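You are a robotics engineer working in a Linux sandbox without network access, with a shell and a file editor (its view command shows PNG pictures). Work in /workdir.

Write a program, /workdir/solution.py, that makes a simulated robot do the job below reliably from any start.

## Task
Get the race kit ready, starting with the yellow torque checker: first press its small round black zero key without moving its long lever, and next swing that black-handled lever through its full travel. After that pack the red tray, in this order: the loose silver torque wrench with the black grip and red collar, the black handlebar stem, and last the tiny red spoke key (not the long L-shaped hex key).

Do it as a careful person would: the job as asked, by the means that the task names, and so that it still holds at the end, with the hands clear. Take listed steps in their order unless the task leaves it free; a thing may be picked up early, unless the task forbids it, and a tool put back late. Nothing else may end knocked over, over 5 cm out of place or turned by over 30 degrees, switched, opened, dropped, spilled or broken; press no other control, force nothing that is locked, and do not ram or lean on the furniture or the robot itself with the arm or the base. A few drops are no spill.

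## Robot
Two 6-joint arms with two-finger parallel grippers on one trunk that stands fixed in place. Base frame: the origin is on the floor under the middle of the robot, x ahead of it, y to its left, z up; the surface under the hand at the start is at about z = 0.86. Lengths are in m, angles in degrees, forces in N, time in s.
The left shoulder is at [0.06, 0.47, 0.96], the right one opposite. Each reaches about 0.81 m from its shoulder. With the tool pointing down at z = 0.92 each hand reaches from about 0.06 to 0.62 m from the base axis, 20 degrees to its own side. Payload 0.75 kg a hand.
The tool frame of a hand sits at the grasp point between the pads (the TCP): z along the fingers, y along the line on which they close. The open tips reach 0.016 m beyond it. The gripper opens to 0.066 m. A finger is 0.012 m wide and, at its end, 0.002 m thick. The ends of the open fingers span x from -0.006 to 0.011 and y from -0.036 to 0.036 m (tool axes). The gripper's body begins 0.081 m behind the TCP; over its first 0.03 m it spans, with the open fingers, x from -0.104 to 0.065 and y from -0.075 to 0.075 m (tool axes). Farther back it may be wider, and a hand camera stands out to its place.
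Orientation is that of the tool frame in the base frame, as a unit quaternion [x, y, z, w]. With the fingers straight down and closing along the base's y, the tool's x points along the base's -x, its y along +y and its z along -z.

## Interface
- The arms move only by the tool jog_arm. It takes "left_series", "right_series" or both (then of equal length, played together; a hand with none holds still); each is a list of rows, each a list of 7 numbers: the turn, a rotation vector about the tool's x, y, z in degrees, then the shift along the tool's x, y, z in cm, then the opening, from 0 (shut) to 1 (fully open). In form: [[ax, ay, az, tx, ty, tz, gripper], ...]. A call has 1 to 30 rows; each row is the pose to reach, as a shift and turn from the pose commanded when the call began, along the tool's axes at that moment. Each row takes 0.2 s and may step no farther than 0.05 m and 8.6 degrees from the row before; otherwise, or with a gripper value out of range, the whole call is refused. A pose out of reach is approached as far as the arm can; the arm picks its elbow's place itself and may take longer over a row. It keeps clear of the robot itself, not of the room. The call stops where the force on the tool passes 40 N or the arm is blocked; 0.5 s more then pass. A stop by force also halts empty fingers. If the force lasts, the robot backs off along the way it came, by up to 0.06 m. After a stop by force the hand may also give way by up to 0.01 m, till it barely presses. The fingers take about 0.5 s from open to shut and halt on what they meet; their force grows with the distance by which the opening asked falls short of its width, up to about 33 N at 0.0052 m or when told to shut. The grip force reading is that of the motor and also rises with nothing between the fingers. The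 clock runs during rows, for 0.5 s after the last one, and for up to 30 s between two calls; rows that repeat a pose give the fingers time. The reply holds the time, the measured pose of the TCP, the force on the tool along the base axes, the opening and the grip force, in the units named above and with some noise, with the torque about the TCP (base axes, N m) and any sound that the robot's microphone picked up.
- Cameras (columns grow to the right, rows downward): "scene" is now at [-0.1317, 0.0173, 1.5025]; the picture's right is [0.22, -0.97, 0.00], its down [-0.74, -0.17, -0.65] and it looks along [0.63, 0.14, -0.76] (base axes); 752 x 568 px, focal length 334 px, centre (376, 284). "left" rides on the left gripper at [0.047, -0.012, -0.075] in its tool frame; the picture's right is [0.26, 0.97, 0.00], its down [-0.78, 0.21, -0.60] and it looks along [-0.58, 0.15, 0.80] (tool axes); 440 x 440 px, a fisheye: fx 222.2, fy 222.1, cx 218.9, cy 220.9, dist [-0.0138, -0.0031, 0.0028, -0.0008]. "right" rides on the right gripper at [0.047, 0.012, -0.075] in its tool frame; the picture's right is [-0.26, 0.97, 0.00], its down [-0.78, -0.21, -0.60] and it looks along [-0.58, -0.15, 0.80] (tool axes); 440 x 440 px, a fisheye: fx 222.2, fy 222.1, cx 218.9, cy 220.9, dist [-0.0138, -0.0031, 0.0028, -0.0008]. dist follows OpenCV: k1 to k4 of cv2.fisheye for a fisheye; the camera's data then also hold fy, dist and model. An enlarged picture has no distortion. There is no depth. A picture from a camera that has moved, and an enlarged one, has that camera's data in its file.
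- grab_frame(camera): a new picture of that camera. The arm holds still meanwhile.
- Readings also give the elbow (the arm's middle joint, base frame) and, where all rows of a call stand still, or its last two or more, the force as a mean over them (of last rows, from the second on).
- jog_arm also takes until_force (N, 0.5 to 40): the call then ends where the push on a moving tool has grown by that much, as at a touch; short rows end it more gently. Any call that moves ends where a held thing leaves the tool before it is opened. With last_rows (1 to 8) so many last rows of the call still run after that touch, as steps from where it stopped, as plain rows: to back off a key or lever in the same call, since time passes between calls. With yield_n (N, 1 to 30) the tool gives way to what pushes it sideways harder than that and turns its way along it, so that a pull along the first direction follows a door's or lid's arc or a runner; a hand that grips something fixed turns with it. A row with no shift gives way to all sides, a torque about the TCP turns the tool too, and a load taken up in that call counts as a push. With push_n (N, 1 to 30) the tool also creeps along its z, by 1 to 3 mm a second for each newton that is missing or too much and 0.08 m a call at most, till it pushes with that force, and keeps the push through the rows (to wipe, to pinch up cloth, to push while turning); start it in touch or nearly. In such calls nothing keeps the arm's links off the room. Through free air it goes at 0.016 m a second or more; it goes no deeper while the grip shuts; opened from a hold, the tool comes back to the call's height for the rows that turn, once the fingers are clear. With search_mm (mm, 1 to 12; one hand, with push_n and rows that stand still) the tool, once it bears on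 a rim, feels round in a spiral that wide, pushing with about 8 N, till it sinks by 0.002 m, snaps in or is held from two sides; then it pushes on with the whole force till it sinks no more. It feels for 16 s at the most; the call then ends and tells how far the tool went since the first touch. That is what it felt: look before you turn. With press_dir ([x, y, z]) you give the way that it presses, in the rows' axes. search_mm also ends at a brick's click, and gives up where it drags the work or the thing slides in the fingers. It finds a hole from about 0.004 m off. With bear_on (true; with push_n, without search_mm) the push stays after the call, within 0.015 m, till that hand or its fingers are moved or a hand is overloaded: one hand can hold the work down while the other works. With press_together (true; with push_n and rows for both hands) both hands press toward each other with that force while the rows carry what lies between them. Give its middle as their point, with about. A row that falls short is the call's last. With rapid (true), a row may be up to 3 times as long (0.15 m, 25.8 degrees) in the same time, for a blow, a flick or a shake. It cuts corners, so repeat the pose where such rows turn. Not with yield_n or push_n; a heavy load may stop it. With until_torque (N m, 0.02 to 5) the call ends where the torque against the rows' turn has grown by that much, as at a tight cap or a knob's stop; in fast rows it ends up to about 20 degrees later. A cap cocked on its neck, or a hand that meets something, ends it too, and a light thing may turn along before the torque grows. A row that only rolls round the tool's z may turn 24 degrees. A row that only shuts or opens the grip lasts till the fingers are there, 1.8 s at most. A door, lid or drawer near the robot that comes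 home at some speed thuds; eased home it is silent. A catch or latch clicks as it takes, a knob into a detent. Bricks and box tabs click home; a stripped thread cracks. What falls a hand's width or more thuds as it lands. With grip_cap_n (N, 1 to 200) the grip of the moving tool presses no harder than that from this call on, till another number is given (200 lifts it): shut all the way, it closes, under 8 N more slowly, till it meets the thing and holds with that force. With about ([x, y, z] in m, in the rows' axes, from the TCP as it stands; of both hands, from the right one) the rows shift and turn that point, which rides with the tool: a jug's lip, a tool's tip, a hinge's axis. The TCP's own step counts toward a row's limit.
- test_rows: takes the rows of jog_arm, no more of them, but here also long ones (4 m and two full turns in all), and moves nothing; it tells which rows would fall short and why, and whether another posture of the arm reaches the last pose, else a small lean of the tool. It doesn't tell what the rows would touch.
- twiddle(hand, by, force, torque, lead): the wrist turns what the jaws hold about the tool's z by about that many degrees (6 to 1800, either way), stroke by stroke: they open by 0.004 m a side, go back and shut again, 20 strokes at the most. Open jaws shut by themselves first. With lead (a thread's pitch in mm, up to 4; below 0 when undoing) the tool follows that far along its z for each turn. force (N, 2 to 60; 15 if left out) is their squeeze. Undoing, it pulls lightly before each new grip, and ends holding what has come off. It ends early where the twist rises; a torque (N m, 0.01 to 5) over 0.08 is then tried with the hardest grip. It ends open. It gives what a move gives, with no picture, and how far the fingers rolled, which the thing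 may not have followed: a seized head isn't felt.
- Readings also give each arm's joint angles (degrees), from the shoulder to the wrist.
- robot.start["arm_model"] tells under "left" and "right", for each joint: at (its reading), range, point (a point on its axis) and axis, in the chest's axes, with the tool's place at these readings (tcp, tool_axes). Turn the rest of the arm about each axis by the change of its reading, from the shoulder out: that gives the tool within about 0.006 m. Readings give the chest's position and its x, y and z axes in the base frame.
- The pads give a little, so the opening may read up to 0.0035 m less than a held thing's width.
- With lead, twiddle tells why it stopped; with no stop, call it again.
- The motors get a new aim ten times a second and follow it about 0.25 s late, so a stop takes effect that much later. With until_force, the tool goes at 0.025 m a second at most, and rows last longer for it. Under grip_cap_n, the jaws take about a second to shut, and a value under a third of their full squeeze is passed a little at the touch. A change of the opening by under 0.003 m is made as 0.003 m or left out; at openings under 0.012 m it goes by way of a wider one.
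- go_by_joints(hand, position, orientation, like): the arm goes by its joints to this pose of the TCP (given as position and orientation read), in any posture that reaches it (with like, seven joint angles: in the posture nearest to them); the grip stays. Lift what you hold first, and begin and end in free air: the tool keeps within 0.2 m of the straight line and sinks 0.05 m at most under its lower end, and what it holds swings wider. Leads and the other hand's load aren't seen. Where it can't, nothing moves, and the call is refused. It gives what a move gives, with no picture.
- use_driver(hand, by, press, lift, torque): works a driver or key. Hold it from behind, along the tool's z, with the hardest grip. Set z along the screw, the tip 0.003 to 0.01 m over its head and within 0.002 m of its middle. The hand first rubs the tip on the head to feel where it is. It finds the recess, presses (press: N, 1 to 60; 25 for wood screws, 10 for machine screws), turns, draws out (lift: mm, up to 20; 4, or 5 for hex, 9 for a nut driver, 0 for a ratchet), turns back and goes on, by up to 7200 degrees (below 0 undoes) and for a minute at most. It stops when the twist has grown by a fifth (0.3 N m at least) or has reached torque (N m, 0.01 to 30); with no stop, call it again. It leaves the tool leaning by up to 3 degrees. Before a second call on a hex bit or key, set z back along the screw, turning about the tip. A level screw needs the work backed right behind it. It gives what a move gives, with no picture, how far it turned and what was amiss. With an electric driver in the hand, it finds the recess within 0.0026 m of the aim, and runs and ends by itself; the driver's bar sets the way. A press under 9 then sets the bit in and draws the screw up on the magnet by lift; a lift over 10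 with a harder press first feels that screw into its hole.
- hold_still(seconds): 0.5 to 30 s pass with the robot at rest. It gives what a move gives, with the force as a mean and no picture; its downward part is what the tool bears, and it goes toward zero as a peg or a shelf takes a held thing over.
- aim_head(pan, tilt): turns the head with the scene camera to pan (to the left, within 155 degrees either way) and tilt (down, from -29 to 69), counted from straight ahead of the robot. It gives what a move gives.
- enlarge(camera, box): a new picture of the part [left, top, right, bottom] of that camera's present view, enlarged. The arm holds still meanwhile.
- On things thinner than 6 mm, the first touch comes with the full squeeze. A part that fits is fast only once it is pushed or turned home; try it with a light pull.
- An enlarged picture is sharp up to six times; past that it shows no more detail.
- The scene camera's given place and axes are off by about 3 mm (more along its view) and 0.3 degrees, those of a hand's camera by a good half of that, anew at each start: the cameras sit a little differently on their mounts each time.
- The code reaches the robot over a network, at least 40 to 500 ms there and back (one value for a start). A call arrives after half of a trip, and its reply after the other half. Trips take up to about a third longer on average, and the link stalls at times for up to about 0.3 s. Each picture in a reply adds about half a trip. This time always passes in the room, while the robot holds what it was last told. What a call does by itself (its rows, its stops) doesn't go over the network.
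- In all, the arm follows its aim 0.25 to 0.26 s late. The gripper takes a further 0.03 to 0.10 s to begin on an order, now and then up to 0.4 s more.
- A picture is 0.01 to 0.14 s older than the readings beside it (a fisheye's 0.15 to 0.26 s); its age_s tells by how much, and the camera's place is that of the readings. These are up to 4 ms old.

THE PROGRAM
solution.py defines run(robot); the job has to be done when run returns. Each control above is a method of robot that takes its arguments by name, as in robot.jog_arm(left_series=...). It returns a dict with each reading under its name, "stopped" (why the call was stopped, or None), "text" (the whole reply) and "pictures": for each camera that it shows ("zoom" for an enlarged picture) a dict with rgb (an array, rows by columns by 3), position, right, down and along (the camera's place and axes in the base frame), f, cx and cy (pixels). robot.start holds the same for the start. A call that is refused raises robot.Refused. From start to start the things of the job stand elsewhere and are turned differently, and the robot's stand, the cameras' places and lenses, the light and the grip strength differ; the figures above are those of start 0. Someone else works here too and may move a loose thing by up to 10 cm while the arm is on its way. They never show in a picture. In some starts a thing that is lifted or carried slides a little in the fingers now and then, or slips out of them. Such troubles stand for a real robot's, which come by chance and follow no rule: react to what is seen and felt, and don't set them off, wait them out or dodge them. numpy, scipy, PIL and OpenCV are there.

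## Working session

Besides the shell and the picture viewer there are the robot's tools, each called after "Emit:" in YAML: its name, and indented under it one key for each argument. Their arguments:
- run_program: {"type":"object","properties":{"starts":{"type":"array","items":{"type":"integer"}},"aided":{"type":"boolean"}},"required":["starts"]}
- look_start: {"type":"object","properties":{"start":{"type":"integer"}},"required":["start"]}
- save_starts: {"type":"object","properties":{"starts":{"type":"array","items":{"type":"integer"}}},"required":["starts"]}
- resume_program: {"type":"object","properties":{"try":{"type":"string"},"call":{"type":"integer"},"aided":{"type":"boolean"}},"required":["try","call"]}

Start 0 reads:
clock: 0.0
left_position: [0.3009, 0.4703, 1.1671]
left_orientation: [0.0, 1.0, -0.001, -0.003]
left_ft_force: [0.3, -0.1, 0.5]
left_moment: [0.02, 0.1, -0.01]
left_finger_gap: 0.066
left_grasp_force: 0.0
left_joint angles: [-0.1, -18.6, 0.0, 88.4, 0.1, 110.6, -0.1]
left_elbow: [0.0209, 0.4701, 1.263]
right_position: [0.2689, -0.109, 1.1713]
right_orientation: [-0.001, 1.0, -0.005, -0.003]
right_ft_force: [-1.5, -1.3, -0.9]
right_moment: [0.03, 0.01, 0.0]
right_finger_gap: 0.066
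right_grasp_force: 0.2
right_joint angles: [59.9, 20.3, 0.0, 39.7, 0.0, 120.8, 59.8]
right_elbow: [0.1399, -0.332, 1.2209]
chest position: [-0.0, -0.0001, 0.9601]
chest axes: [[1.0, 0.0, 0.0], [0.0, 1.0, 0.0], [0.0, 0.0, 1.0]]
head pan, tilt: [12.9, 49.8]
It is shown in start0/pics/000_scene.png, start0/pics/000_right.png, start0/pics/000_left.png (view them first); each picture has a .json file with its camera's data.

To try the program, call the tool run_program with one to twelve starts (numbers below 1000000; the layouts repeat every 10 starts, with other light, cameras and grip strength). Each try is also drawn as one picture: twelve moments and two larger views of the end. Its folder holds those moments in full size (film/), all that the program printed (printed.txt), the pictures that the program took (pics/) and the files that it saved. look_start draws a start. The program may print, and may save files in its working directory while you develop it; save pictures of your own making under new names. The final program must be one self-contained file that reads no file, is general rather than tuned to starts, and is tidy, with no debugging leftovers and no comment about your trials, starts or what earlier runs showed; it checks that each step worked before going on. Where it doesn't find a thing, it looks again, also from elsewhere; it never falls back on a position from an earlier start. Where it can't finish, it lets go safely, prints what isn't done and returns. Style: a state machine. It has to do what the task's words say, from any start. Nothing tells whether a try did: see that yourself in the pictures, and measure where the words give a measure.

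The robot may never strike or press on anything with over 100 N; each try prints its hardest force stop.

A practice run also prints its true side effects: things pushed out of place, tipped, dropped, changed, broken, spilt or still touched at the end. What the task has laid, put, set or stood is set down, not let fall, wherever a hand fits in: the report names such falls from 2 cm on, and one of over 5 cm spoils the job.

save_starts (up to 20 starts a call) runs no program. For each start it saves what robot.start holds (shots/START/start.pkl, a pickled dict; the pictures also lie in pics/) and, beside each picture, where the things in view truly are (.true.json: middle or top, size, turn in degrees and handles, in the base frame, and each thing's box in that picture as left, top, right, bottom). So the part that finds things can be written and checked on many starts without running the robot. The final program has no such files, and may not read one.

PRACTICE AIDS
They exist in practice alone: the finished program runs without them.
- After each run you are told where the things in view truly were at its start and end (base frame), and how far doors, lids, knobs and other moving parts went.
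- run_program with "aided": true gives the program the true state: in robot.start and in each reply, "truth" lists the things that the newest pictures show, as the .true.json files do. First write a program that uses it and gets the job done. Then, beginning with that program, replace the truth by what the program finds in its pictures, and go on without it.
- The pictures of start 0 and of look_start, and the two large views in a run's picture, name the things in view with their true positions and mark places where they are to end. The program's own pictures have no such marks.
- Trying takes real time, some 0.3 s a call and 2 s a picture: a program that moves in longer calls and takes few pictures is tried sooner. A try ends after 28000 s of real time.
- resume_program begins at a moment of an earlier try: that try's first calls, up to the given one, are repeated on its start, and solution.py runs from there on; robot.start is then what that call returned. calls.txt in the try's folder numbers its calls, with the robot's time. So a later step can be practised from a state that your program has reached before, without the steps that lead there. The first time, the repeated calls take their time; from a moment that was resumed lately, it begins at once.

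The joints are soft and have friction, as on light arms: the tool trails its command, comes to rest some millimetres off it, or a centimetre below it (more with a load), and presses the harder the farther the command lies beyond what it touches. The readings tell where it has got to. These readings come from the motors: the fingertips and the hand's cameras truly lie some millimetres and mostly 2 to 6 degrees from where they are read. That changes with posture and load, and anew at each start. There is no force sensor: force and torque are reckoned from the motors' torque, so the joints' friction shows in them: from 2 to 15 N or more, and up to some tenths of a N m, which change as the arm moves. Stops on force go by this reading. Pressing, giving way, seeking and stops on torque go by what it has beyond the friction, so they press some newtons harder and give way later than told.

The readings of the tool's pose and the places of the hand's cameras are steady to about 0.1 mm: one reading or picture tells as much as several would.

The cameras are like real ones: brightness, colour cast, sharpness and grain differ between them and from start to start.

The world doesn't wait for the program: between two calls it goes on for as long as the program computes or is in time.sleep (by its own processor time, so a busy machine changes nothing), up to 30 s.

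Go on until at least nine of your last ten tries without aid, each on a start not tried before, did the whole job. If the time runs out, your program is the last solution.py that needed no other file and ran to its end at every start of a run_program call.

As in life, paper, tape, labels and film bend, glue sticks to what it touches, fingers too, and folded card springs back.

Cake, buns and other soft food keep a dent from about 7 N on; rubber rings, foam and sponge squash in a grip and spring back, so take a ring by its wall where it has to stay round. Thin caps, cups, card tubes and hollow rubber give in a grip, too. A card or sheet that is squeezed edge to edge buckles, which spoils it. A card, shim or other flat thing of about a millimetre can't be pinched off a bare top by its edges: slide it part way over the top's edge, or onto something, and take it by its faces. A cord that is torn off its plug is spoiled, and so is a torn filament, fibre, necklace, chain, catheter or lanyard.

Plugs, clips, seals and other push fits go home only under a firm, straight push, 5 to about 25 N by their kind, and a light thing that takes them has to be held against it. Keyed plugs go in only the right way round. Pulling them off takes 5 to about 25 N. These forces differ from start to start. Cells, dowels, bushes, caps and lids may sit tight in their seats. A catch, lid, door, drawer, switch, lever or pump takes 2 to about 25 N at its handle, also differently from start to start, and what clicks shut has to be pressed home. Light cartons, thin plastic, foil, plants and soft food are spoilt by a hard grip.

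```bash
cd /workdir; ls -laR . | head -50; for f in start0/pics/*.json; do echo $f; cat $f; echo; done; nproc; free -g; python3 -V; pip list 2>/dev/null
```

```text
.:
total 16
drwxr-xr-x  4 agent agent 4096 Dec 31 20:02 .
drwxr-xr-x 22 root  root  4096 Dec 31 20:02 ..
drwxr-xr-x  2 agent agent 4096 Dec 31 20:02 pics
drwxr-xr-x  3 agent agent 4096 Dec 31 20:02 start0

./pics:
total 8
drwxr-xr-x 2 agent agent 4096 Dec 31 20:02 .
drwxr-xr-x 4 agent agent 4096 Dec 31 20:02 ..

./start0:
total 12
drwxr-xr-x 3 agent agent 4096 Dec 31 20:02 .
drwxr-xr-x 4 agent agent 4096 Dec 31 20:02 ..
drwxr-xr-x 2 agent agent 4096 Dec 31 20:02 pics

./start0/pics:
total 1184
drwxr-xr-x 2 agent agent   4096 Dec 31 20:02 .
drwxr-xr-x 3 agent agent   4096 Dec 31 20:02 ..
-rw-r--r-- 1 agent agent    273 Jan  1  1970 000_left.json
-rw-r--r-- 1 agent agent 287097 Jan  1  1970 000_left.png
-rw-r--r-- 1 agent agent    279 Jan  1  1970 000_right.json
-rw-r--r-- 1 agent agent 248393 Jan  1  1970 000_right.png
-rw-r--r-- 1 agent agent    199 Jan  1  1970 000_scene.json
-rw-r--r-- 1 agent agent 647615 Jan  1  1970 000_scene.png
start0/pics/000_left.json
{"position": [0.2541, 0.4586, 1.2423], "right": [-0.2564, 0.9666, -0.0005], "down": [0.779, 0.2069, 0.592], "along": [0.5723, 0.1514, -0.806], "f": 222.2, "cx": 218.9, "cy": 220.9, "fy": 222.1, "dist": [-0.0138, -0.0031, 0.0028, -0.0008], "model": "fisheye", "age_s": 0.22}
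start0/pics/000_right.json
{"position": [0.2226, -0.0956, 1.2465], "right": [0.2534, 0.9673, -0.0113], "down": [0.7788, -0.1971, 0.5955], "along": [0.5738, -0.1597, -0.8033], "f": 222.2, "cx": 218.9, "cy": 220.9, "fy": 222.1, "dist": [-0.0138, -0.0031, 0.0028, -0.0008], "model": "fisheye", "age_s": 0.241}
start0/pics/000_scene.json
{"position": [-0.1317, 0.0173, 1.5025], "right": [0.2238, -0.9746, 0.0], "down": [-0.7442, -0.1709, -0.6457], "along": [0.6293, 0.1445, -0.7636], "f": 333.5, "cx": 376.0, "cy": 284.0, "age_s": 0.043}
2
               total        used        free      shared  buff/cache   available
Mem:               3           0           3           0           0           3
Swap:              0           0           0
Python 3.13.15
```

View /workdir/start0/pics/000_scene.png

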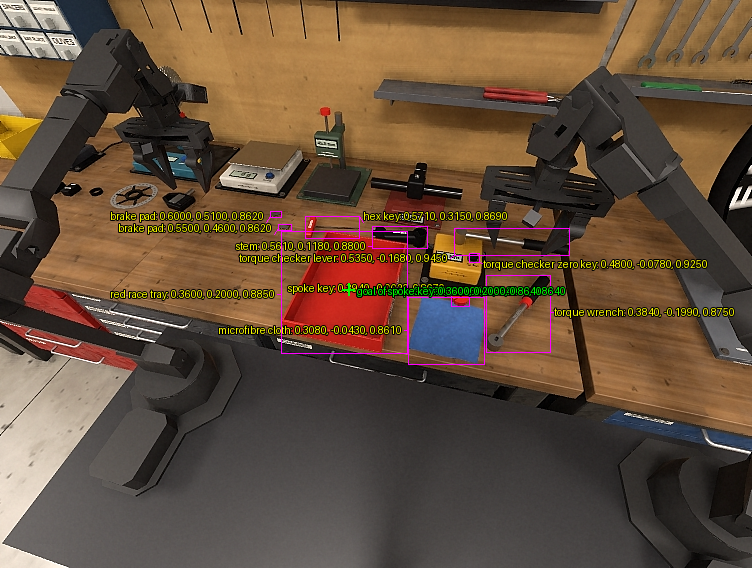

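View /workdir/start0/pics/000_right.png

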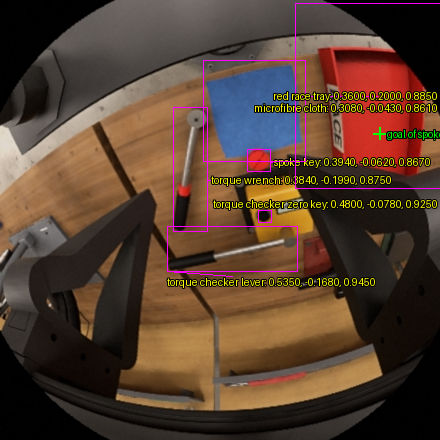

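View /workdir/start0/pics/000_left.png

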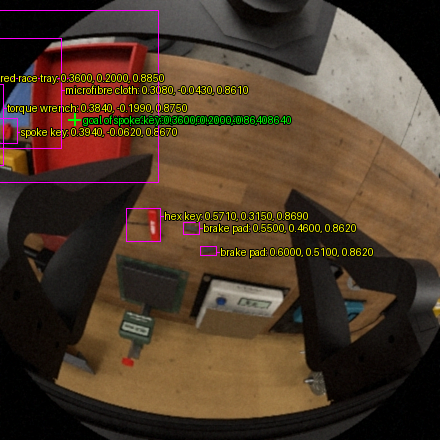

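Emit:
save_starts:
  starts: [0,1,2,3,4,5,6,7,8,9,10,11,12,13,14,15,16,17,18,19]

```text
shots/0: start.pkl, pics/000_scene.true.json, pics/000_right.true.json, pics/000_left.true.json
shots/1: start.pkl, pics/000_scene.true.json, pics/000_right.true.json, pics/000_left.true.json
shots/2: start.pkl, pics/000_scene.true.json, pics/000_right.true.json, pics/000_left.true.json
shots/3: start.pkl, pics/000_scene.true.json, pics/000_right.true.json, pics/000_left.true.json
shots/4: start.pkl, pics/000_scene.true.json, pics/000_right.true.json, pics/000_left.true.json
shots/5: start.pkl, pics/000_scene.true.json, pics/000_right.true.json, pics/000_left.true.json
shots/6: start.pkl, pics/000_scene.true.json, pics/000_right.true.json, pics/000_left.true.json
shots/7: start.pkl, pics/000_scene.true.json, pics/000_right.true.json, pics/000_left.true.json
shots/8: start.pkl, pics/000_scene.true.json, pics/000_right.true.json, pics/000_left.true.json
shots/9: start.pkl, pics/000_scene.true.json, pics/000_right.true.json, pics/000_left.true.json
shots/10: start.pkl, pics/000_scene.true.json, pics/000_right.true.json, pics/000_left.true.json
shots/11: start.pkl, pics/000_scene.true.json, pics/000_right.true.json, pics/000_left.true.json
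shots/12: start.pkl, pics/000_scene.true.json, pics/000_right.true.json, pics/000_left.true.json
shots/13: start.pkl, pics/000_scene.true.json, pics/000_right.true.json, pics/000_left.true.json
shots/14: start.pkl, pics/000_scene.true.json, pics/000_right.true.json, pics/000_left.true.json
shots/15: start.pkl, pics/000_scene.true.json, pics/000_right.true.json, pics/000_left.true.json
shots/16: start.pkl, pics/000_scene.true.json, pics/000_right.true.json, pics/000_left.true.json
shots/17: start.pkl, pics/000_scene.true.json, pics/000_right.true.json, pics/000_left.true.json
shots/18: start.pkl, pics/000_scene.true.json, pics/000_right.true.json, pics/000_left.true.json
shots/19: start.pkl, pics/000_scene.true.json, pics/000_right.true.json, pics/000_left.true.json
```

```bash
cd /workdir; ls -R shots | head -40; python3 -c "
import numpy,scipy,cv2,PIL;print(numpy.__version__,scipy.__version__,cv2.__version__,PIL.__version__)"; python3 -c "import matplotlib"; python3 -c "import sklearn";python3 -c "import torch"; which gcc g++ cc
```

```text
shots:
0
1
10
11
12
13
14
15
16
17
18
19
2
3
4
5
6
7
8
9

shots/0:
pics
start.pkl

shots/0/pics:
000_left.json
000_left.png
000_left.true.json
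000_right.json
000_right.png
000_right.true.json
000_scene.json
000_scene.png
000_scene.true.json

shots/1:
pics
start.pkl
2.3.5 1.16.1 4.12.0 12.3.0Traceback (most recent call last):
  File "<string>", line 1, in <module>
    import matplotlib
ModuleNotFoundError: No module named 'matplotlib'
Traceback (most recent call last):
  File "<string>", line 1, in <module>
    import sklearn
ModuleNotFoundError: No module named 'sklearn'
Traceback (most recent call last):
  File "<string>", line 1, in <module>
    import torch
ModuleNotFoundError: No module named 'torch'
which: no gcc in (/usr/local/sbin:/usr/local/bin:/usr/sbin:/usr/bin:/sbin:/bin)
which: no g++ in (/usr/local/sbin:/usr/local/bin:/usr/sbin:/usr/bin:/sbin:/bin)
which: no cc in (/usr/local/sbin:/usr/local/bin:/usr/sbin:/usr/bin:/sbin:/bin)
```

```bash
cd /workdir; cat shots/0/pics/000_scene.true.json; echo; python3 -c "
import pickle,numpy as np
d=pickle.load(open('shots/0/start.pkl','rb'))
for k,v in d.items():
    if k=='pictures':
        for c,p in v.items(): print(c,{a:(b.shape if hasattr(b,'shape') and a=='rgb' else b) for a,b in p.items()})
    else: print(k,':',v)
"
```

```text
{"time_s": 0.0, "things": [{"name": "torque checker zero key", "centre": [0.48, -0.078, 0.925], "handles": [[0.48, -0.078, 0.93]], "moves": "slides", "axis": [0.0, 0.0, -1.0], "now": -0.0, "shut_open": [0.0, 0.004], "box": [469, 253, 479, 262]}, {"name": "torque checker lever", "centre": [0.535, -0.168, 0.945], "handles": [[0.535, -0.24, 0.946]], "moves": "turns", "axis": [0.0, 0.0, -1.0], "pivot": [0.535, -0.04, 0.922], "now": 0.0, "shut_open": [0.0, 30.0], "box": [454, 228, 569, 255]}, {"name": "torque wrench", "centre": [0.384, -0.199, 0.875], "size": [0.258, 0.031, 0.031], "yaw": 151.0, "tilt": 0, "foot_top_z": [0.86, 0.891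], "box": [486, 275, 550, 352]}, {"name": "race tray", "top": [0.36, 0.2, 0.864], "size": [0.27, 0.19], "yaw": 0.0}, {"name": "stem", "centre": [0.561, 0.118, 0.88], "size": [0.149, 0.044, 0.04], "yaw": 102.0, "tilt": 0, "foot_top_z": [0.86, 0.9], "box": [372, 226, 427, 248]}, {"name": "spoke key", "centre": [0.394, -0.062, 0.867], "size": [0.038, 0.028, 0.012], "yaw": -134.0, "tilt": 3, "foot_top_z": [0.86, 0.874], "box": [451, 290, 469, 306]}, {"name": "microfibre cloth", "centre": [0.308, -0.043, 0.861], "corners": [[0.235, 0.036, 0.861], [0.231, -0.111, 0.863], [0.378, -0.119, 0.861], [0.382, 0.028, 0.863]], "top_z": 0.863, "own_corners": [[0.235, 0.036, 0.861], [0.231, -0.111, 0.863], [0.378, -0.119, 0.861], [0.382, 0.028, 0.863]], "lies_open": 1.0, "box": [408, 297, 484, 364]}, {"name": "brake pad", "centre": [0.55, 0.46, 0.862], "size": [0.032, 0.022, 0.004], "yaw": -90.0, "tilt": 0, "foot_top_z": [0.86, 0.864], "box": [278, 224, 291, 230]}, {"name": "red race tray", "centre": [0.36, 0.2, 0.885], "size": [0.3, 0.22, 0.05], "yaw": 0.0, "tilt": 0, "foot_top_z": [0.86, 0.91], "box": [281, 231, 407, 353]}, {"name": "hex key", "centre": [0.571, 0.315, 0.869], "size": [0.15, 0.084, 0.018], "yaw": -80.0, "tilt": 0, "foot_top_z": [0.86, 0.878], "box": [305, 216, 359, 238]}, {"name": "brake pad", "centre": [0.6, 0.51, 0.862], "size": [0.032, 0.022, 0.004], "yaw": -60.0, "tilt": 0, "foot_top_z": [0.86, 0.864], "box": [270, 211, 281, 217]}]}
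stopped : None
text : clock: 0.0
left_position: [0.3009, 0.4703, 1.1671]
left_orientation: [0.0, 1.0, -0.001, -0.003]
left_ft_force: [0.3, -0.1, 0.5]
left_moment: [0.02, 0.1, -0.01]
left_finger_gap: 0.066
left_grasp_force: 0.0
left_joint angles: [-0.1, -18.6, 0.0, 88.4, 0.1, 110.6, -0.1]
left_elbow: [0.0209, 0.4701, 1.263]
right_position: [0.2689, -0.109, 1.1713]
right_orientation: [-0.001, 1.0, -0.005, -0.003]
right_ft_force: [-1.5, -1.3, -0.9]
right_moment: [0.03, 0.01, 0.0]
right_finger_gap: 0.066
right_grasp_force: 0.2
right_joint angles: [59.9, 20.3, 0.0, 39.7, 0.0, 120.8, 59.8]
right_elbow: [0.1399, -0.332, 1.2209]
chest position: [-0.0, -0.0001, 0.9601]
chest axes: [[1.0, 0.0, 0.0], [0.0, 1.0, 0.0], [0.0, 0.0, 1.0]]
head pan, tilt: [12.9, 49.8]
clock : 0.0
left_position : [0.3009, 0.4703, 1.1671]
left_orientation : [0.0, 1.0, -0.001, -0.003]
left_ft_force : [0.3, -0.1, 0.5]
left_moment : [0.02, 0.1, -0.01]
left_finger_gap : 0.066
left_grasp_force : 0.0
left_joint angles : [-0.1, -18.6, 0.0, 88.4, 0.1, 110.6, -0.1]
left_elbow : [0.0209, 0.4701, 1.263]
right_position : [0.2689, -0.109, 1.1713]
right_orientation : [-0.001, 1.0, -0.005, -0.003]
right_ft_force : [-1.5, -1.3, -0.9]
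right_moment : [0.03, 0.01, 0.0]
right_finger_gap : 0.066
right_grasp_force : 0.2
right_joint angles : [59.9, 20.3, 0.0, 39.7, 0.0, 120.8, 59.8]
right_elbow : [0.1399, -0.332, 1.2209]
chest position : [-0.0, -0.0001, 0.9601]
chest axes : [[1.0, 0.0, 0.0], [0.0, 1.0, 0.0], [0.0, 0.0, 1.0]]
head pan, tilt : [12.9, 49.8]
scene {'position': array([-0.1317,  0.0173,  1.5025]), 'right': array([ 0.2238, -0.9746,  0.    ]), 'down': array([-0.7442, -0.1709, -0.6457]), 'along': array([ 0.6293,  0.1445, -0.7636]), 'f': 333.5, 'cx': 376.0, 'cy': 284.0, 'age_s': 0.043, 'rgb': (568, 752, 3)}
right {'position': array([ 0.2226, -0.0956,  1.2465]), 'right': array([ 0.2534,  0.9673, -0.0113]), 'down': array([ 0.7788, -0.1971,  0.5955]), 'along': array([ 0.5738, -0.1597, -0.8033]), 'f': 222.2, 'cx': 218.9, 'cy': 220.9, 'fy': 222.1, 'dist': array([-0.0138, -0.0031,  0.0028, -0.0008]), 'model': 'fisheye', 'age_s': 0.241, 'rgb': (440, 440, 3)}
left {'position': array([0.2541, 0.4586, 1.2423]), 'right': array([-2.564e-01,  9.666e-01, -5.000e-04]), 'down': array([0.779 , 0.2069, 0.592 ]), 'along': array([ 0.5723,  0.1514, -0.806 ]), 'f': 222.2, 'cx': 218.9, 'cy': 220.9, 'fy': 222.1, 'dist': array([-0.0138, -0.0031,  0.0028, -0.0008]), 'model': 'fisheye', 'age_s': 0.22, 'rgb': (440, 440, 3)}
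arm_model : {'left': {'at': [-0.14, -18.6, 0.0, 88.44, 0.11, 110.62, -0.14], 'range': [[-175.0, 175.0], [-104.0, 70.0], [0.0, 0.0], [2.0, 178.0], [-175.0, 175.0], [-105.0, 126.0], [-175.0, 175.0]], 'point': [[0.06, 0.47, -0.048], [0.06, 0.47, 0.0], [0.06, 0.47, 0.0], [0.0207, 0.4699, 0.3033], [0.2085, 0.4704, 0.3723], [0.3023, 0.4706, 0.4067], [0.3015, 0.4704, 0.302]], 'axis': [[0.0, 0.0, -1.0], [-0.0025, 1.0, 0.0], [0.0, 0.0, 0.0], [-0.0025, 1.0, 0.0], [-0.9387, -0.0024, -0.3447], [-0.0018, 1.0, -0.0019], [0.008, 0.0019, 1.0]], 'slides': [False, False, False, False, False, False, False], 'tcp': [0.3008, 0.4702, 0.207], 'tool_axes': [[-1.0, -0.0002, 0.0072], [-0.0002, 1.0, -0.0019], [-0.0072, -0.0019, -1.0]]}, 'right': {'at': [59.91, 20.29, 0.0, 39.66, 0.05, 120.76, 59.76], 'range': [[-175.0, 175.0], [-104.0, 70.0], [0.0, 0.0], [2.0, 178.0], [-175.0, 175.0], [-105.0, 126.0], [-175.0, 175.0]], 'point': [[0.06, -0.47, -0.0481], [0.06, -0.47, 0.0], [0.06, -0.47, 0.0], [0.1402, -0.3316, 0.2607], [0.2269, -0.1818, 0.3609], [0.2703, -0.1069, 0.4109], [0.2696, -0.108, 0.3062]], 'axis': [[0.0, 0.0, 1.0], [-0.8653, 0.5013, 0.0], [0.0, 0.0, 0.0], [-0.8653, 0.5013, 0.0], [0.4339, 0.749, 0.5007], [-0.8655, 0.5009, 0.0007], [-0.0069, -0.0105, -0.9999]], 'slides': [False, False, False, False, False, False, False], 'tcp': [0.269, -0.109, 0.2112], 'tool_axes': [[-1.0, -0.0023, 0.0061], [-0.0024, 0.9999, -0.0105], [-0.0061, -0.0105, -0.9999]]}}
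```

```bash
cd /workdir; mkdir -p dev view; cat > dev/truths.py <<'E'
import json,pickle,sys
for s in range(20):
    th={}
    for c in ['scene','left','right']:
        for t in json.load(open(f'shots/{s}/pics/000_{c}.true.json'))['things']:
            th.setdefault(t['name'],t)
    d=pickle.load(open(f'shots/{s}/start.pkl','rb'))
    print('==',s,d['left_position'],d['right_position'],d['head pan, tilt'],d['pictures']['scene']['position'],d['pictures']['scene']['f'], d['chest position'])
    for n in ['torque checker zero key','torque checker lever','torque wrench','stem','spoke key','red race tray','hex key','microfibre cloth']:
        t=th.get(n)
        if t is None: print('   ',n,'MISSING');continue
        print('   ',n,{k:v for k,v in t.items() if k in('centre','handles','pivot','axis','yaw','tilt','size','shut_open')})
    print('    others',[n for n in th if n not in ['torque checker zero key','torque checker lever','torque wrench','stem','spoke key','red race tray','hex key','microfibre cloth','brake pad','race tray']])
E
python3 dev/truths.py | head -125
```

```text
== 0 [0.3009, 0.4703, 1.1671] [0.2689, -0.109, 1.1713] [12.9, 49.8] [-0.1317  0.0173  1.5025] 333.5 [-0.0, -0.0001, 0.9601]
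    torque checker zero key {'centre': [0.48, -0.078, 0.925], 'handles': [[0.48, -0.078, 0.93]], 'axis': [0.0, 0.0, -1.0], 'shut_open': [0.0, 0.004]}
    torque checker lever {'centre': [0.535, -0.168, 0.945], 'handles': [[0.535, -0.24, 0.946]], 'axis': [0.0, 0.0, -1.0], 'pivot': [0.535, -0.04, 0.922], 'shut_open': [0.0, 30.0]}
    torque wrench {'centre': [0.384, -0.199, 0.875], 'size': [0.258, 0.031, 0.031], 'yaw': 151.0, 'tilt': 0}
    stem {'centre': [0.561, 0.118, 0.88], 'size': [0.149, 0.044, 0.04], 'yaw': 102.0, 'tilt': 0}
    spoke key {'centre': [0.394, -0.062, 0.867], 'size': [0.038, 0.028, 0.012], 'yaw': -134.0, 'tilt': 3}
    red race tray {'centre': [0.36, 0.2, 0.885], 'size': [0.3, 0.22, 0.05], 'yaw': 0.0, 'tilt': 0}
    hex key {'centre': [0.571, 0.315, 0.869], 'size': [0.15, 0.084, 0.018], 'yaw': -80.0, 'tilt': 0}
    microfibre cloth {'centre': [0.308, -0.043, 0.861]}
    others []
== 1 [0.2691, 0.1095, 1.172] [0.2587, -0.1312, 1.1719] [-6.9, 53.7] [-0.134  -0.0088  1.4973] 336.2 [-0.0002, -0.0, 0.9602]
    torque checker zero key {'centre': [0.48, -0.078, 0.925], 'handles': [[0.48, -0.078, 0.93]], 'axis': [0.0, 0.0, -1.0], 'shut_open': [0.0, 0.004]}
    torque checker lever {'centre': [0.535, -0.168, 0.945], 'handles': [[0.535, -0.24, 0.946]], 'axis': [0.0, 0.0, -1.0], 'pivot': [0.535, -0.04, 0.922], 'shut_open': [0.0, 30.0]}
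    torque wrench {'centre': [0.327, -0.153, 0.876], 'size': [0.258, 0.031, 0.031], 'yaw': 102.0, 'tilt': 0}
    stem {'centre': [0.535, 0.059, 0.88], 'size': [0.149, 0.044, 0.04], 'yaw': 0.0, 'tilt': 0}
    spoke key {'centre': [0.405, -0.187, 0.866], 'size': [0.038, 0.028, 0.012], 'yaw': 45.0, 'tilt': 0}
    red race tray {'centre': [0.36, 0.2, 0.885], 'size': [0.3, 0.22, 0.05], 'yaw': 0.0, 'tilt': 0}
    hex key MISSING
    microfibre cloth {'centre': [0.308, -0.043, 0.861]}
    others []
== 2 [0.2647, 0.1197, 1.172] [0.2987, -0.1906, 1.1716] [-6.3, 35.7] [-0.1199 -0.0095  1.5228] 280.7 [0.0001, -0.0002, 0.96]
    torque checker zero key {'centre': [0.53, -0.078, 0.925], 'handles': [[0.53, -0.078, 0.93]], 'axis': [0.0, 0.0, -1.0], 'shut_open': [0.0, 0.004]}
    torque checker lever {'centre': [0.585, -0.168, 0.945], 'handles': [[0.585, -0.24, 0.946]], 'axis': [0.0, 0.0, -1.0], 'pivot': [0.585, -0.04, 0.922], 'shut_open': [0.0, 30.0]}
    torque wrench {'centre': [0.332, -0.183, 0.876], 'size': [0.258, 0.031, 0.031], 'yaw': -83.0, 'tilt': 0}
    stem {'centre': [0.585, 0.059, 0.88], 'size': [0.149, 0.044, 0.04], 'yaw': 0.0, 'tilt': 0}
    spoke key {'centre': [0.518, -0.169, 0.866], 'size': [0.038, 0.028, 0.012], 'yaw': -57.0, 'tilt': 0}
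    red race tray {'centre': [0.41, 0.2, 0.885], 'size': [0.3, 0.22, 0.05], 'yaw': 0.0, 'tilt': 0}
    hex key MISSING
    microfibre cloth {'centre': [0.358, -0.043, 0.861]}
    others []
== 3 [0.3007, 0.4703, 1.1688] [0.2563, -0.1371, 1.1721] [-5.7, 42.5] [-0.1242 -0.0083  1.5126] 380.2 [-0.0, -0.0002, 0.9601]
    torque checker zero key {'centre': [0.48, -0.078, 0.925], 'handles': [[0.48, -0.078, 0.93]], 'axis': [0.0, 0.0, -1.0], 'shut_open': [0.0, 0.004]}
    torque checker lever {'centre': [0.535, -0.168, 0.945], 'handles': [[0.535, -0.24, 0.946]], 'axis': [0.0, 0.0, -1.0], 'pivot': [0.535, -0.04, 0.922], 'shut_open': [0.0, 30.0]}
    torque wrench {'centre': [0.284, -0.177, 0.876], 'size': [0.258, 0.031, 0.031], 'yaw': 108.0, 'tilt': 1}
    stem {'centre': [0.535, 0.059, 0.88], 'size': [0.149, 0.044, 0.04], 'yaw': 0.0, 'tilt': 0}
    spoke key {'centre': [0.472, -0.147, 0.866], 'size': [0.038, 0.028, 0.012], 'yaw': -94.0, 'tilt': 0}
    red race tray {'centre': [0.36, 0.2, 0.885], 'size': [0.3, 0.22, 0.05], 'yaw': 0.0, 'tilt': 0}
    hex key {'centre': [0.571, 0.315, 0.869], 'size': [0.15, 0.084, 0.018], 'yaw': -80.0, 'tilt': 0}
    microfibre cloth {'centre': [0.308, -0.043, 0.861]}
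    others []
== 4 [0.3006, 0.47, 1.1667] [0.2654, -0.117, 1.1711] [-9.1, 48.8] [-0.1299 -0.0123  1.5037] 365.0 [0.0003, 0.0001, 0.96]
    torque checker zero key {'centre': [0.48, -0.078, 0.925], 'handles': [[0.48, -0.078, 0.93]], 'axis': [0.0, 0.0, -1.0], 'shut_open': [0.0, 0.004]}
    torque checker lever {'centre': [0.535, -0.168, 0.945], 'handles': [[0.535, -0.24, 0.946]], 'axis': [0.0, 0.0, -1.0], 'pivot': [0.535, -0.04, 0.922], 'shut_open': [0.0, 30.0]}
    torque wrench {'centre': [0.3, -0.241, 0.876], 'size': [0.258, 0.031, 0.031], 'yaw': 90.0, 'tilt': 0}
    stem {'centre': [0.535, 0.059, 0.88], 'size': [0.149, 0.044, 0.04], 'yaw': 0.0, 'tilt': 0}
    spoke key {'centre': [0.4, -0.1, 0.867], 'size': [0.038, 0.028, 0.012], 'yaw': 0.0, 'tilt': 2}
    red race tray {'centre': [0.36, 0.2, 0.885], 'size': [0.3, 0.22, 0.05], 'yaw': 0.0, 'tilt': 0}
    hex key {'centre': [0.571, 0.315, 0.869], 'size': [0.15, 0.084, 0.018], 'yaw': -80.0, 'tilt': 0}
    microfibre cloth {'centre': [0.308, -0.043, 0.861]}
    others []
== 5 [0.3004, 0.4703, 1.167] [0.2657, -0.1164, 1.1711] [-10.2, 50.2] [-0.1314 -0.0136  1.5019] 317.9 [0.0, -0.0001, 0.96]
    torque checker zero key {'centre': [0.48, -0.078, 0.925], 'handles': [[0.48, -0.078, 0.93]], 'axis': [0.0, 0.0, -1.0], 'shut_open': [0.0, 0.004]}
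    torque checker lever {'centre': [0.535, -0.168, 0.945], 'handles': [[0.535, -0.24, 0.946]], 'axis': [0.0, 0.0, -1.0], 'pivot': [0.535, -0.04, 0.922], 'shut_open': [0.0, 30.0]}
    torque wrench {'centre': [0.368, -0.279, 0.875], 'size': [0.258, 0.031, 0.031], 'yaw': -160.0, 'tilt': 0}
    stem {'centre': [0.535, 0.059, 0.88], 'size': [0.149, 0.044, 0.04], 'yaw': 0.0, 'tilt': 0}
    spoke key {'centre': [0.373, -0.127, 0.867], 'size': [0.038, 0.028, 0.012], 'yaw': 168.0, 'tilt': 3}
    red race tray {'centre': [0.328, 0.208, 0.885], 'size': [0.3, 0.22, 0.05], 'yaw': 91.0, 'tilt': 0}
    hex key {'centre': [0.571, 0.315, 0.869], 'size': [0.15, 0.084, 0.018], 'yaw': -80.0, 'tilt': 0}
    microfibre cloth {'centre': [0.308, -0.043, 0.861]}
    others []
== 6 [0.3001, 0.47, 1.1708] [0.2542, -0.141, 1.1722] [-5.4, 46.2] [-0.127  -0.0075  1.5074] 292.0 [0.0001, 0.0, 0.9601]
    torque checker zero key {'centre': [0.48, -0.078, 0.925], 'handles': [[0.48, -0.078, 0.93]], 'axis': [0.0, 0.0, -1.0], 'shut_open': [0.0, 0.004]}
    torque checker lever {'centre': [0.535, -0.168, 0.945], 'handles': [[0.535, -0.24, 0.946]], 'axis': [0.0, 0.0, -1.0], 'pivot': [0.535, -0.04, 0.922], 'shut_open': [0.0, 30.0]}
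    torque wrench {'centre': [0.375, -0.178, 0.875], 'size': [0.258, 0.031, 0.031], 'yaw': -173.0, 'tilt': 0}
    stem {'centre': [0.535, 0.059, 0.88], 'size': [0.149, 0.044, 0.04], 'yaw': 0.0, 'tilt': 0}
    spoke key {'centre': [0.397, 0.005, 0.867], 'size': [0.038, 0.028, 0.012], 'yaw': -125.0, 'tilt': 2}
    red race tray {'centre': [0.36, 0.2, 0.885], 'size': [0.3, 0.22, 0.05], 'yaw': 0.0, 'tilt': 0}
    hex key {'centre': [0.571, 0.315, 0.869], 'size': [0.15, 0.084, 0.018], 'yaw': -80.0, 'tilt': 0}
    microfibre cloth {'centre': [0.308, -0.043, 0.861]}
    others []
== 7 [0.2741, 0.0978, 1.1709] [0.2628, -0.1235, 1.1713] [1.4, 56.2] [-0.1362  0.0018  1.494 ] 287.0 [0.0, -0.0001, 0.96]
    torque checker zero key {'centre': [0.48, -0.078, 0.925], 'handles': [[0.48, -0.078, 0.93]], 'axis': [0.0, 0.0, -1.0], 'shut_open': [0.0, 0.004]}
    torque checker lever {'centre': [0.535, -0.168, 0.945], 'handles': [[0.535, -0.24, 0.946]], 'axis': [0.0, 0.0, -1.0], 'pivot': [0.535, -0.04, 0.922], 'shut_open': [0.0, 30.0]}
    torque wrench {'centre': [0.39, -0.259, 0.875], 'size': [0.258, 0.031, 0.031], 'yaw': -176.0, 'tilt': 0}
    stem {'centre': [0.535, 0.059, 0.88], 'size': [0.149, 0.044, 0.04], 'yaw': 0.0, 'tilt': 0}
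    spoke key {'centre': [0.412, -0.194, 0.866], 'size': [0.038, 0.028, 0.012], 'yaw': 28.0, 'tilt': 0}
    red race tray {'centre': [0.36, 0.2, 0.885], 'size': [0.3, 0.22, 0.05], 'yaw': 0.0, 'tilt': 0}
    hex key MISSING
    microfibre cloth {'centre': [0.308, -0.043, 0.861]}
    others []
== 8 [0.3006, 0.4699, 1.1686] [0.2788, -0.218, 1.1725] [2.7, 52.6] [-0.1325  0.0036  1.4988] 288.6 [-0.0001, 0.0, 0.96]
    torque checker zero key {'centre': [0.53, -0.128, 0.925], 'handles': [[0.53, -0.128, 0.93]], 'axis': [0.0, 0.0, -1.0], 'shut_open': [0.0, 0.004]}
    torque checker lever {'centre': [0.585, -0.218, 0.945], 'handles': [[0.585, -0.29, 0.946]], 'axis': [0.0, 0.0, -1.0], 'pivot': [0.585, -0.09, 0.922], 'shut_open': [0.0, 30.0]}
    torque wrench {'centre': [0.342, -0.248, 0.876], 'size': [0.258, 0.031, 0.031], 'yaw': 100.0, 'tilt': 0}
    stem {'centre': [0.595, 0.059, 0.88], 'size': [0.149, 0.044, 0.04], 'yaw': 120.0, 'tilt': 0}
    spoke key {'centre': [0.532, -0.229, 0.866], 'size': [0.038, 0.028, 0.012], 'yaw': -40.0, 'tilt': 0}
    red race tray {'centre': [0.382, 0.146, 0.885], 'size': [0.3, 0.22, 0.05], 'yaw': 92.0, 'tilt': 0}
    hex key MISSING
    microfibre cloth {'centre': [0.358, -0.093, 0.861]}
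    others []
== 9 [0.2685, 0.1099, 1.1719] [0.3082, -0.1752, 1.1717] [5.8, 46.7] [-0.1274  0.0081  1.5067] 353.2 [0.0002, -0.0, 0.96]
    torque checker zero key {'centre': [0.48, -0.078, 0.925], 'handles': [[0.48, -0.078, 0.93]], 'axis': [0.0, 0.0, -1.0], 'shut_open': [0.0, 0.004]}
    torque checker lever {'centre': [0.535, -0.168, 0.945], 'handles': [[0.535, -0.24, 0.946]], 'axis': [0.0, 0.0, -1.0], 'pivot': [0.535, -0.04, 0.922], 'shut_open': [0.0, 30.0]}
    torque wrench {'centre': [0.375, -0.237, 0.876], 'size': [0.258, 0.031, 0.031], 'yaw': 105.0, 'tilt': 0}
    stem {'centre': [0.526, 0.077, 0.88], 'size': [0.149, 0.044, 0.04], 'yaw': 176.0, 'tilt': 0}
    spoke key {'centre': [0.453, -0.142, 0.866], 'size': [0.038, 0.028, 0.012], 'yaw': -95.0, 'tilt': 0}
    red race tray {'centre': [0.347, 0.241, 0.885], 'size': [0.3, 0.22, 0.05], 'yaw': 4.0, 'tilt': 0}
    hex key MISSING
    microfibre cloth {'centre': [0.308, -0.043, 0.861]}
    others []
== 10 [0.2648, 0.118, 1.1714] [0.2632, -0.1221, 1.1716] [10.5, 49.4] [-0.1308  0.0141  1.5029] 362.7 [-0.0, -0.0001, 0.9602]
    torque checker zero key {'centre': [0.48, -0.078, 0.925], 'handles': [[0.48, -0.078, 0.93]], 'axis': [0.0, 0.0, -1.0], 'shut_open': [0.0, 0.004]}
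    torque checker lever {'centre': [0.535, -0.168, 0.945], 'handles': [[0.535, -0.24, 0.946]], 'axis': [0.0, 0.0, -1.0], 'pivot': [0.535, -0.04, 0.922], 'shut_open': [0.0, 30.0]}
    torque wrench {'centre': [0.384, -0.199, 0.875], 'size': [0.258, 0.031, 0.031], 'yaw': 151.0, 'tilt': 0}
    stem {'centre': [0.561, 0.118, 0.88], 'size': [0.149, 0.044, 0.04], 'yaw': 102.0, 'tilt': 0}
    spoke key {'centre': [0.394, -0.062, 0.867], 'size': [0.038, 0.028, 0.012], 'yaw': -134.0, 'tilt': 3}
    red race tray {'centre': [0.36, 0.2, 0.885], 'size': [0.3, 0.22, 0.05], 'yaw': 0.0, 'tilt': 0}
    hex key MISSING
    microfibre cloth {'centre': [0.308, -0.043, 0.861]}
    others []
== 11 [0.274, 0.097, 1.1717] [0.2546, -0.1383, 1.1721] [-5.1, 54.6] [-0.1348 -0.0064  1.4961] 332.1 [-0.0, 0.0, 0.9599]
    torque checker zero key {'centre': [0.48, -0.078, 0.925], 'handles': [[0.48, -0.078, 0.93]], 'axis': [0.0, 0.0, -1.0], 'shut_open': [0.0, 0.004]}
    torque checker lever {'centre': [0.535, -0.168, 0.945], 'handles': [[0.535, -0.24, 0.946]], 'axis': [0.0, 0.0, -1.0], 'pivot': [0.535, -0.04, 0.922], 'shut_open': [0.0, 30.0]}
    torque wrench {'centre': [0.327, -0.153, 0.876], 'size': [0.258, 0.031, 0.031], 'yaw': 102.0, 'tilt': 0}
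    stem {'centre': [0.535, 0.059, 0.88], 'size': [0.149, 0.044, 0.04], 'yaw': 0.0, 'tilt': 0}
    spoke key {'centre': [0.405, -0.187, 0.866], 'size': [0.038, 0.028, 0.012], 'yaw': 45.0, 'tilt': 0}
    red race tray {'centre': [0.36, 0.2, 0.885], 'size': [0.3, 0.22, 0.05], 'yaw': 0.0, 'tilt': 0}
    hex key MISSING
    microfibre cloth {'centre': [0.308, -0.043, 0.861]}
    others []
== 12 [0.3007, 0.47, 1.17] [0.2648, -0.1187, 1.1712] [-2.0, 40.9] [-0.1227 -0.003   1.515 ] 296.1 [0.0, 0.0, 0.96]
    torque checker zero key {'centre': [0.53, -0.078, 0.925], 'handles': [[0.53, -0.078, 0.93]], 'axis': [0.0, 0.0, -1.0], 'shut_open': [0.0, 0.004]}
    torque checker lever {'centre': [0.585, -0.168, 0.945], 'handles': [[0.585, -0.24, 0.946]], 'axis': [0.0, 0.0, -1.0], 'pivot': [0.585, -0.04, 0.922], 'shut_open': [0.0, 30.0]}
    torque wrench {'centre': [0.332, -0.183, 0.876], 'size': [0.258, 0.031, 0.031], 'yaw': -83.0, 'tilt': 0}
    stem {'centre': [0.585, 0.059, 0.88], 'size': [0.149, 0.044, 0.04], 'yaw': 0.0, 'tilt': 0}Exception ignored on flushing sys.stdout:
BrokenPipeError: [Errno 32] Broken pipe
```

```bash
cd /workdir; python3 -c "
from PIL import Image
ims=[Image.open(f'shots/{s}/pics/000_scene.png') for s in range(10)]
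for k,ids in enumerate([range(0,4),range(4,8),range(8,10)]):
    W=Image.new('RGB',(1504,1136 if k<2 else 568))
    for i,s in enumerate(ids): W.paste(ims[s],((i%2)*752,(i//2)*568))
    W.save(f'view/scenes{k}.png')
"
```

```text
(no output)
```

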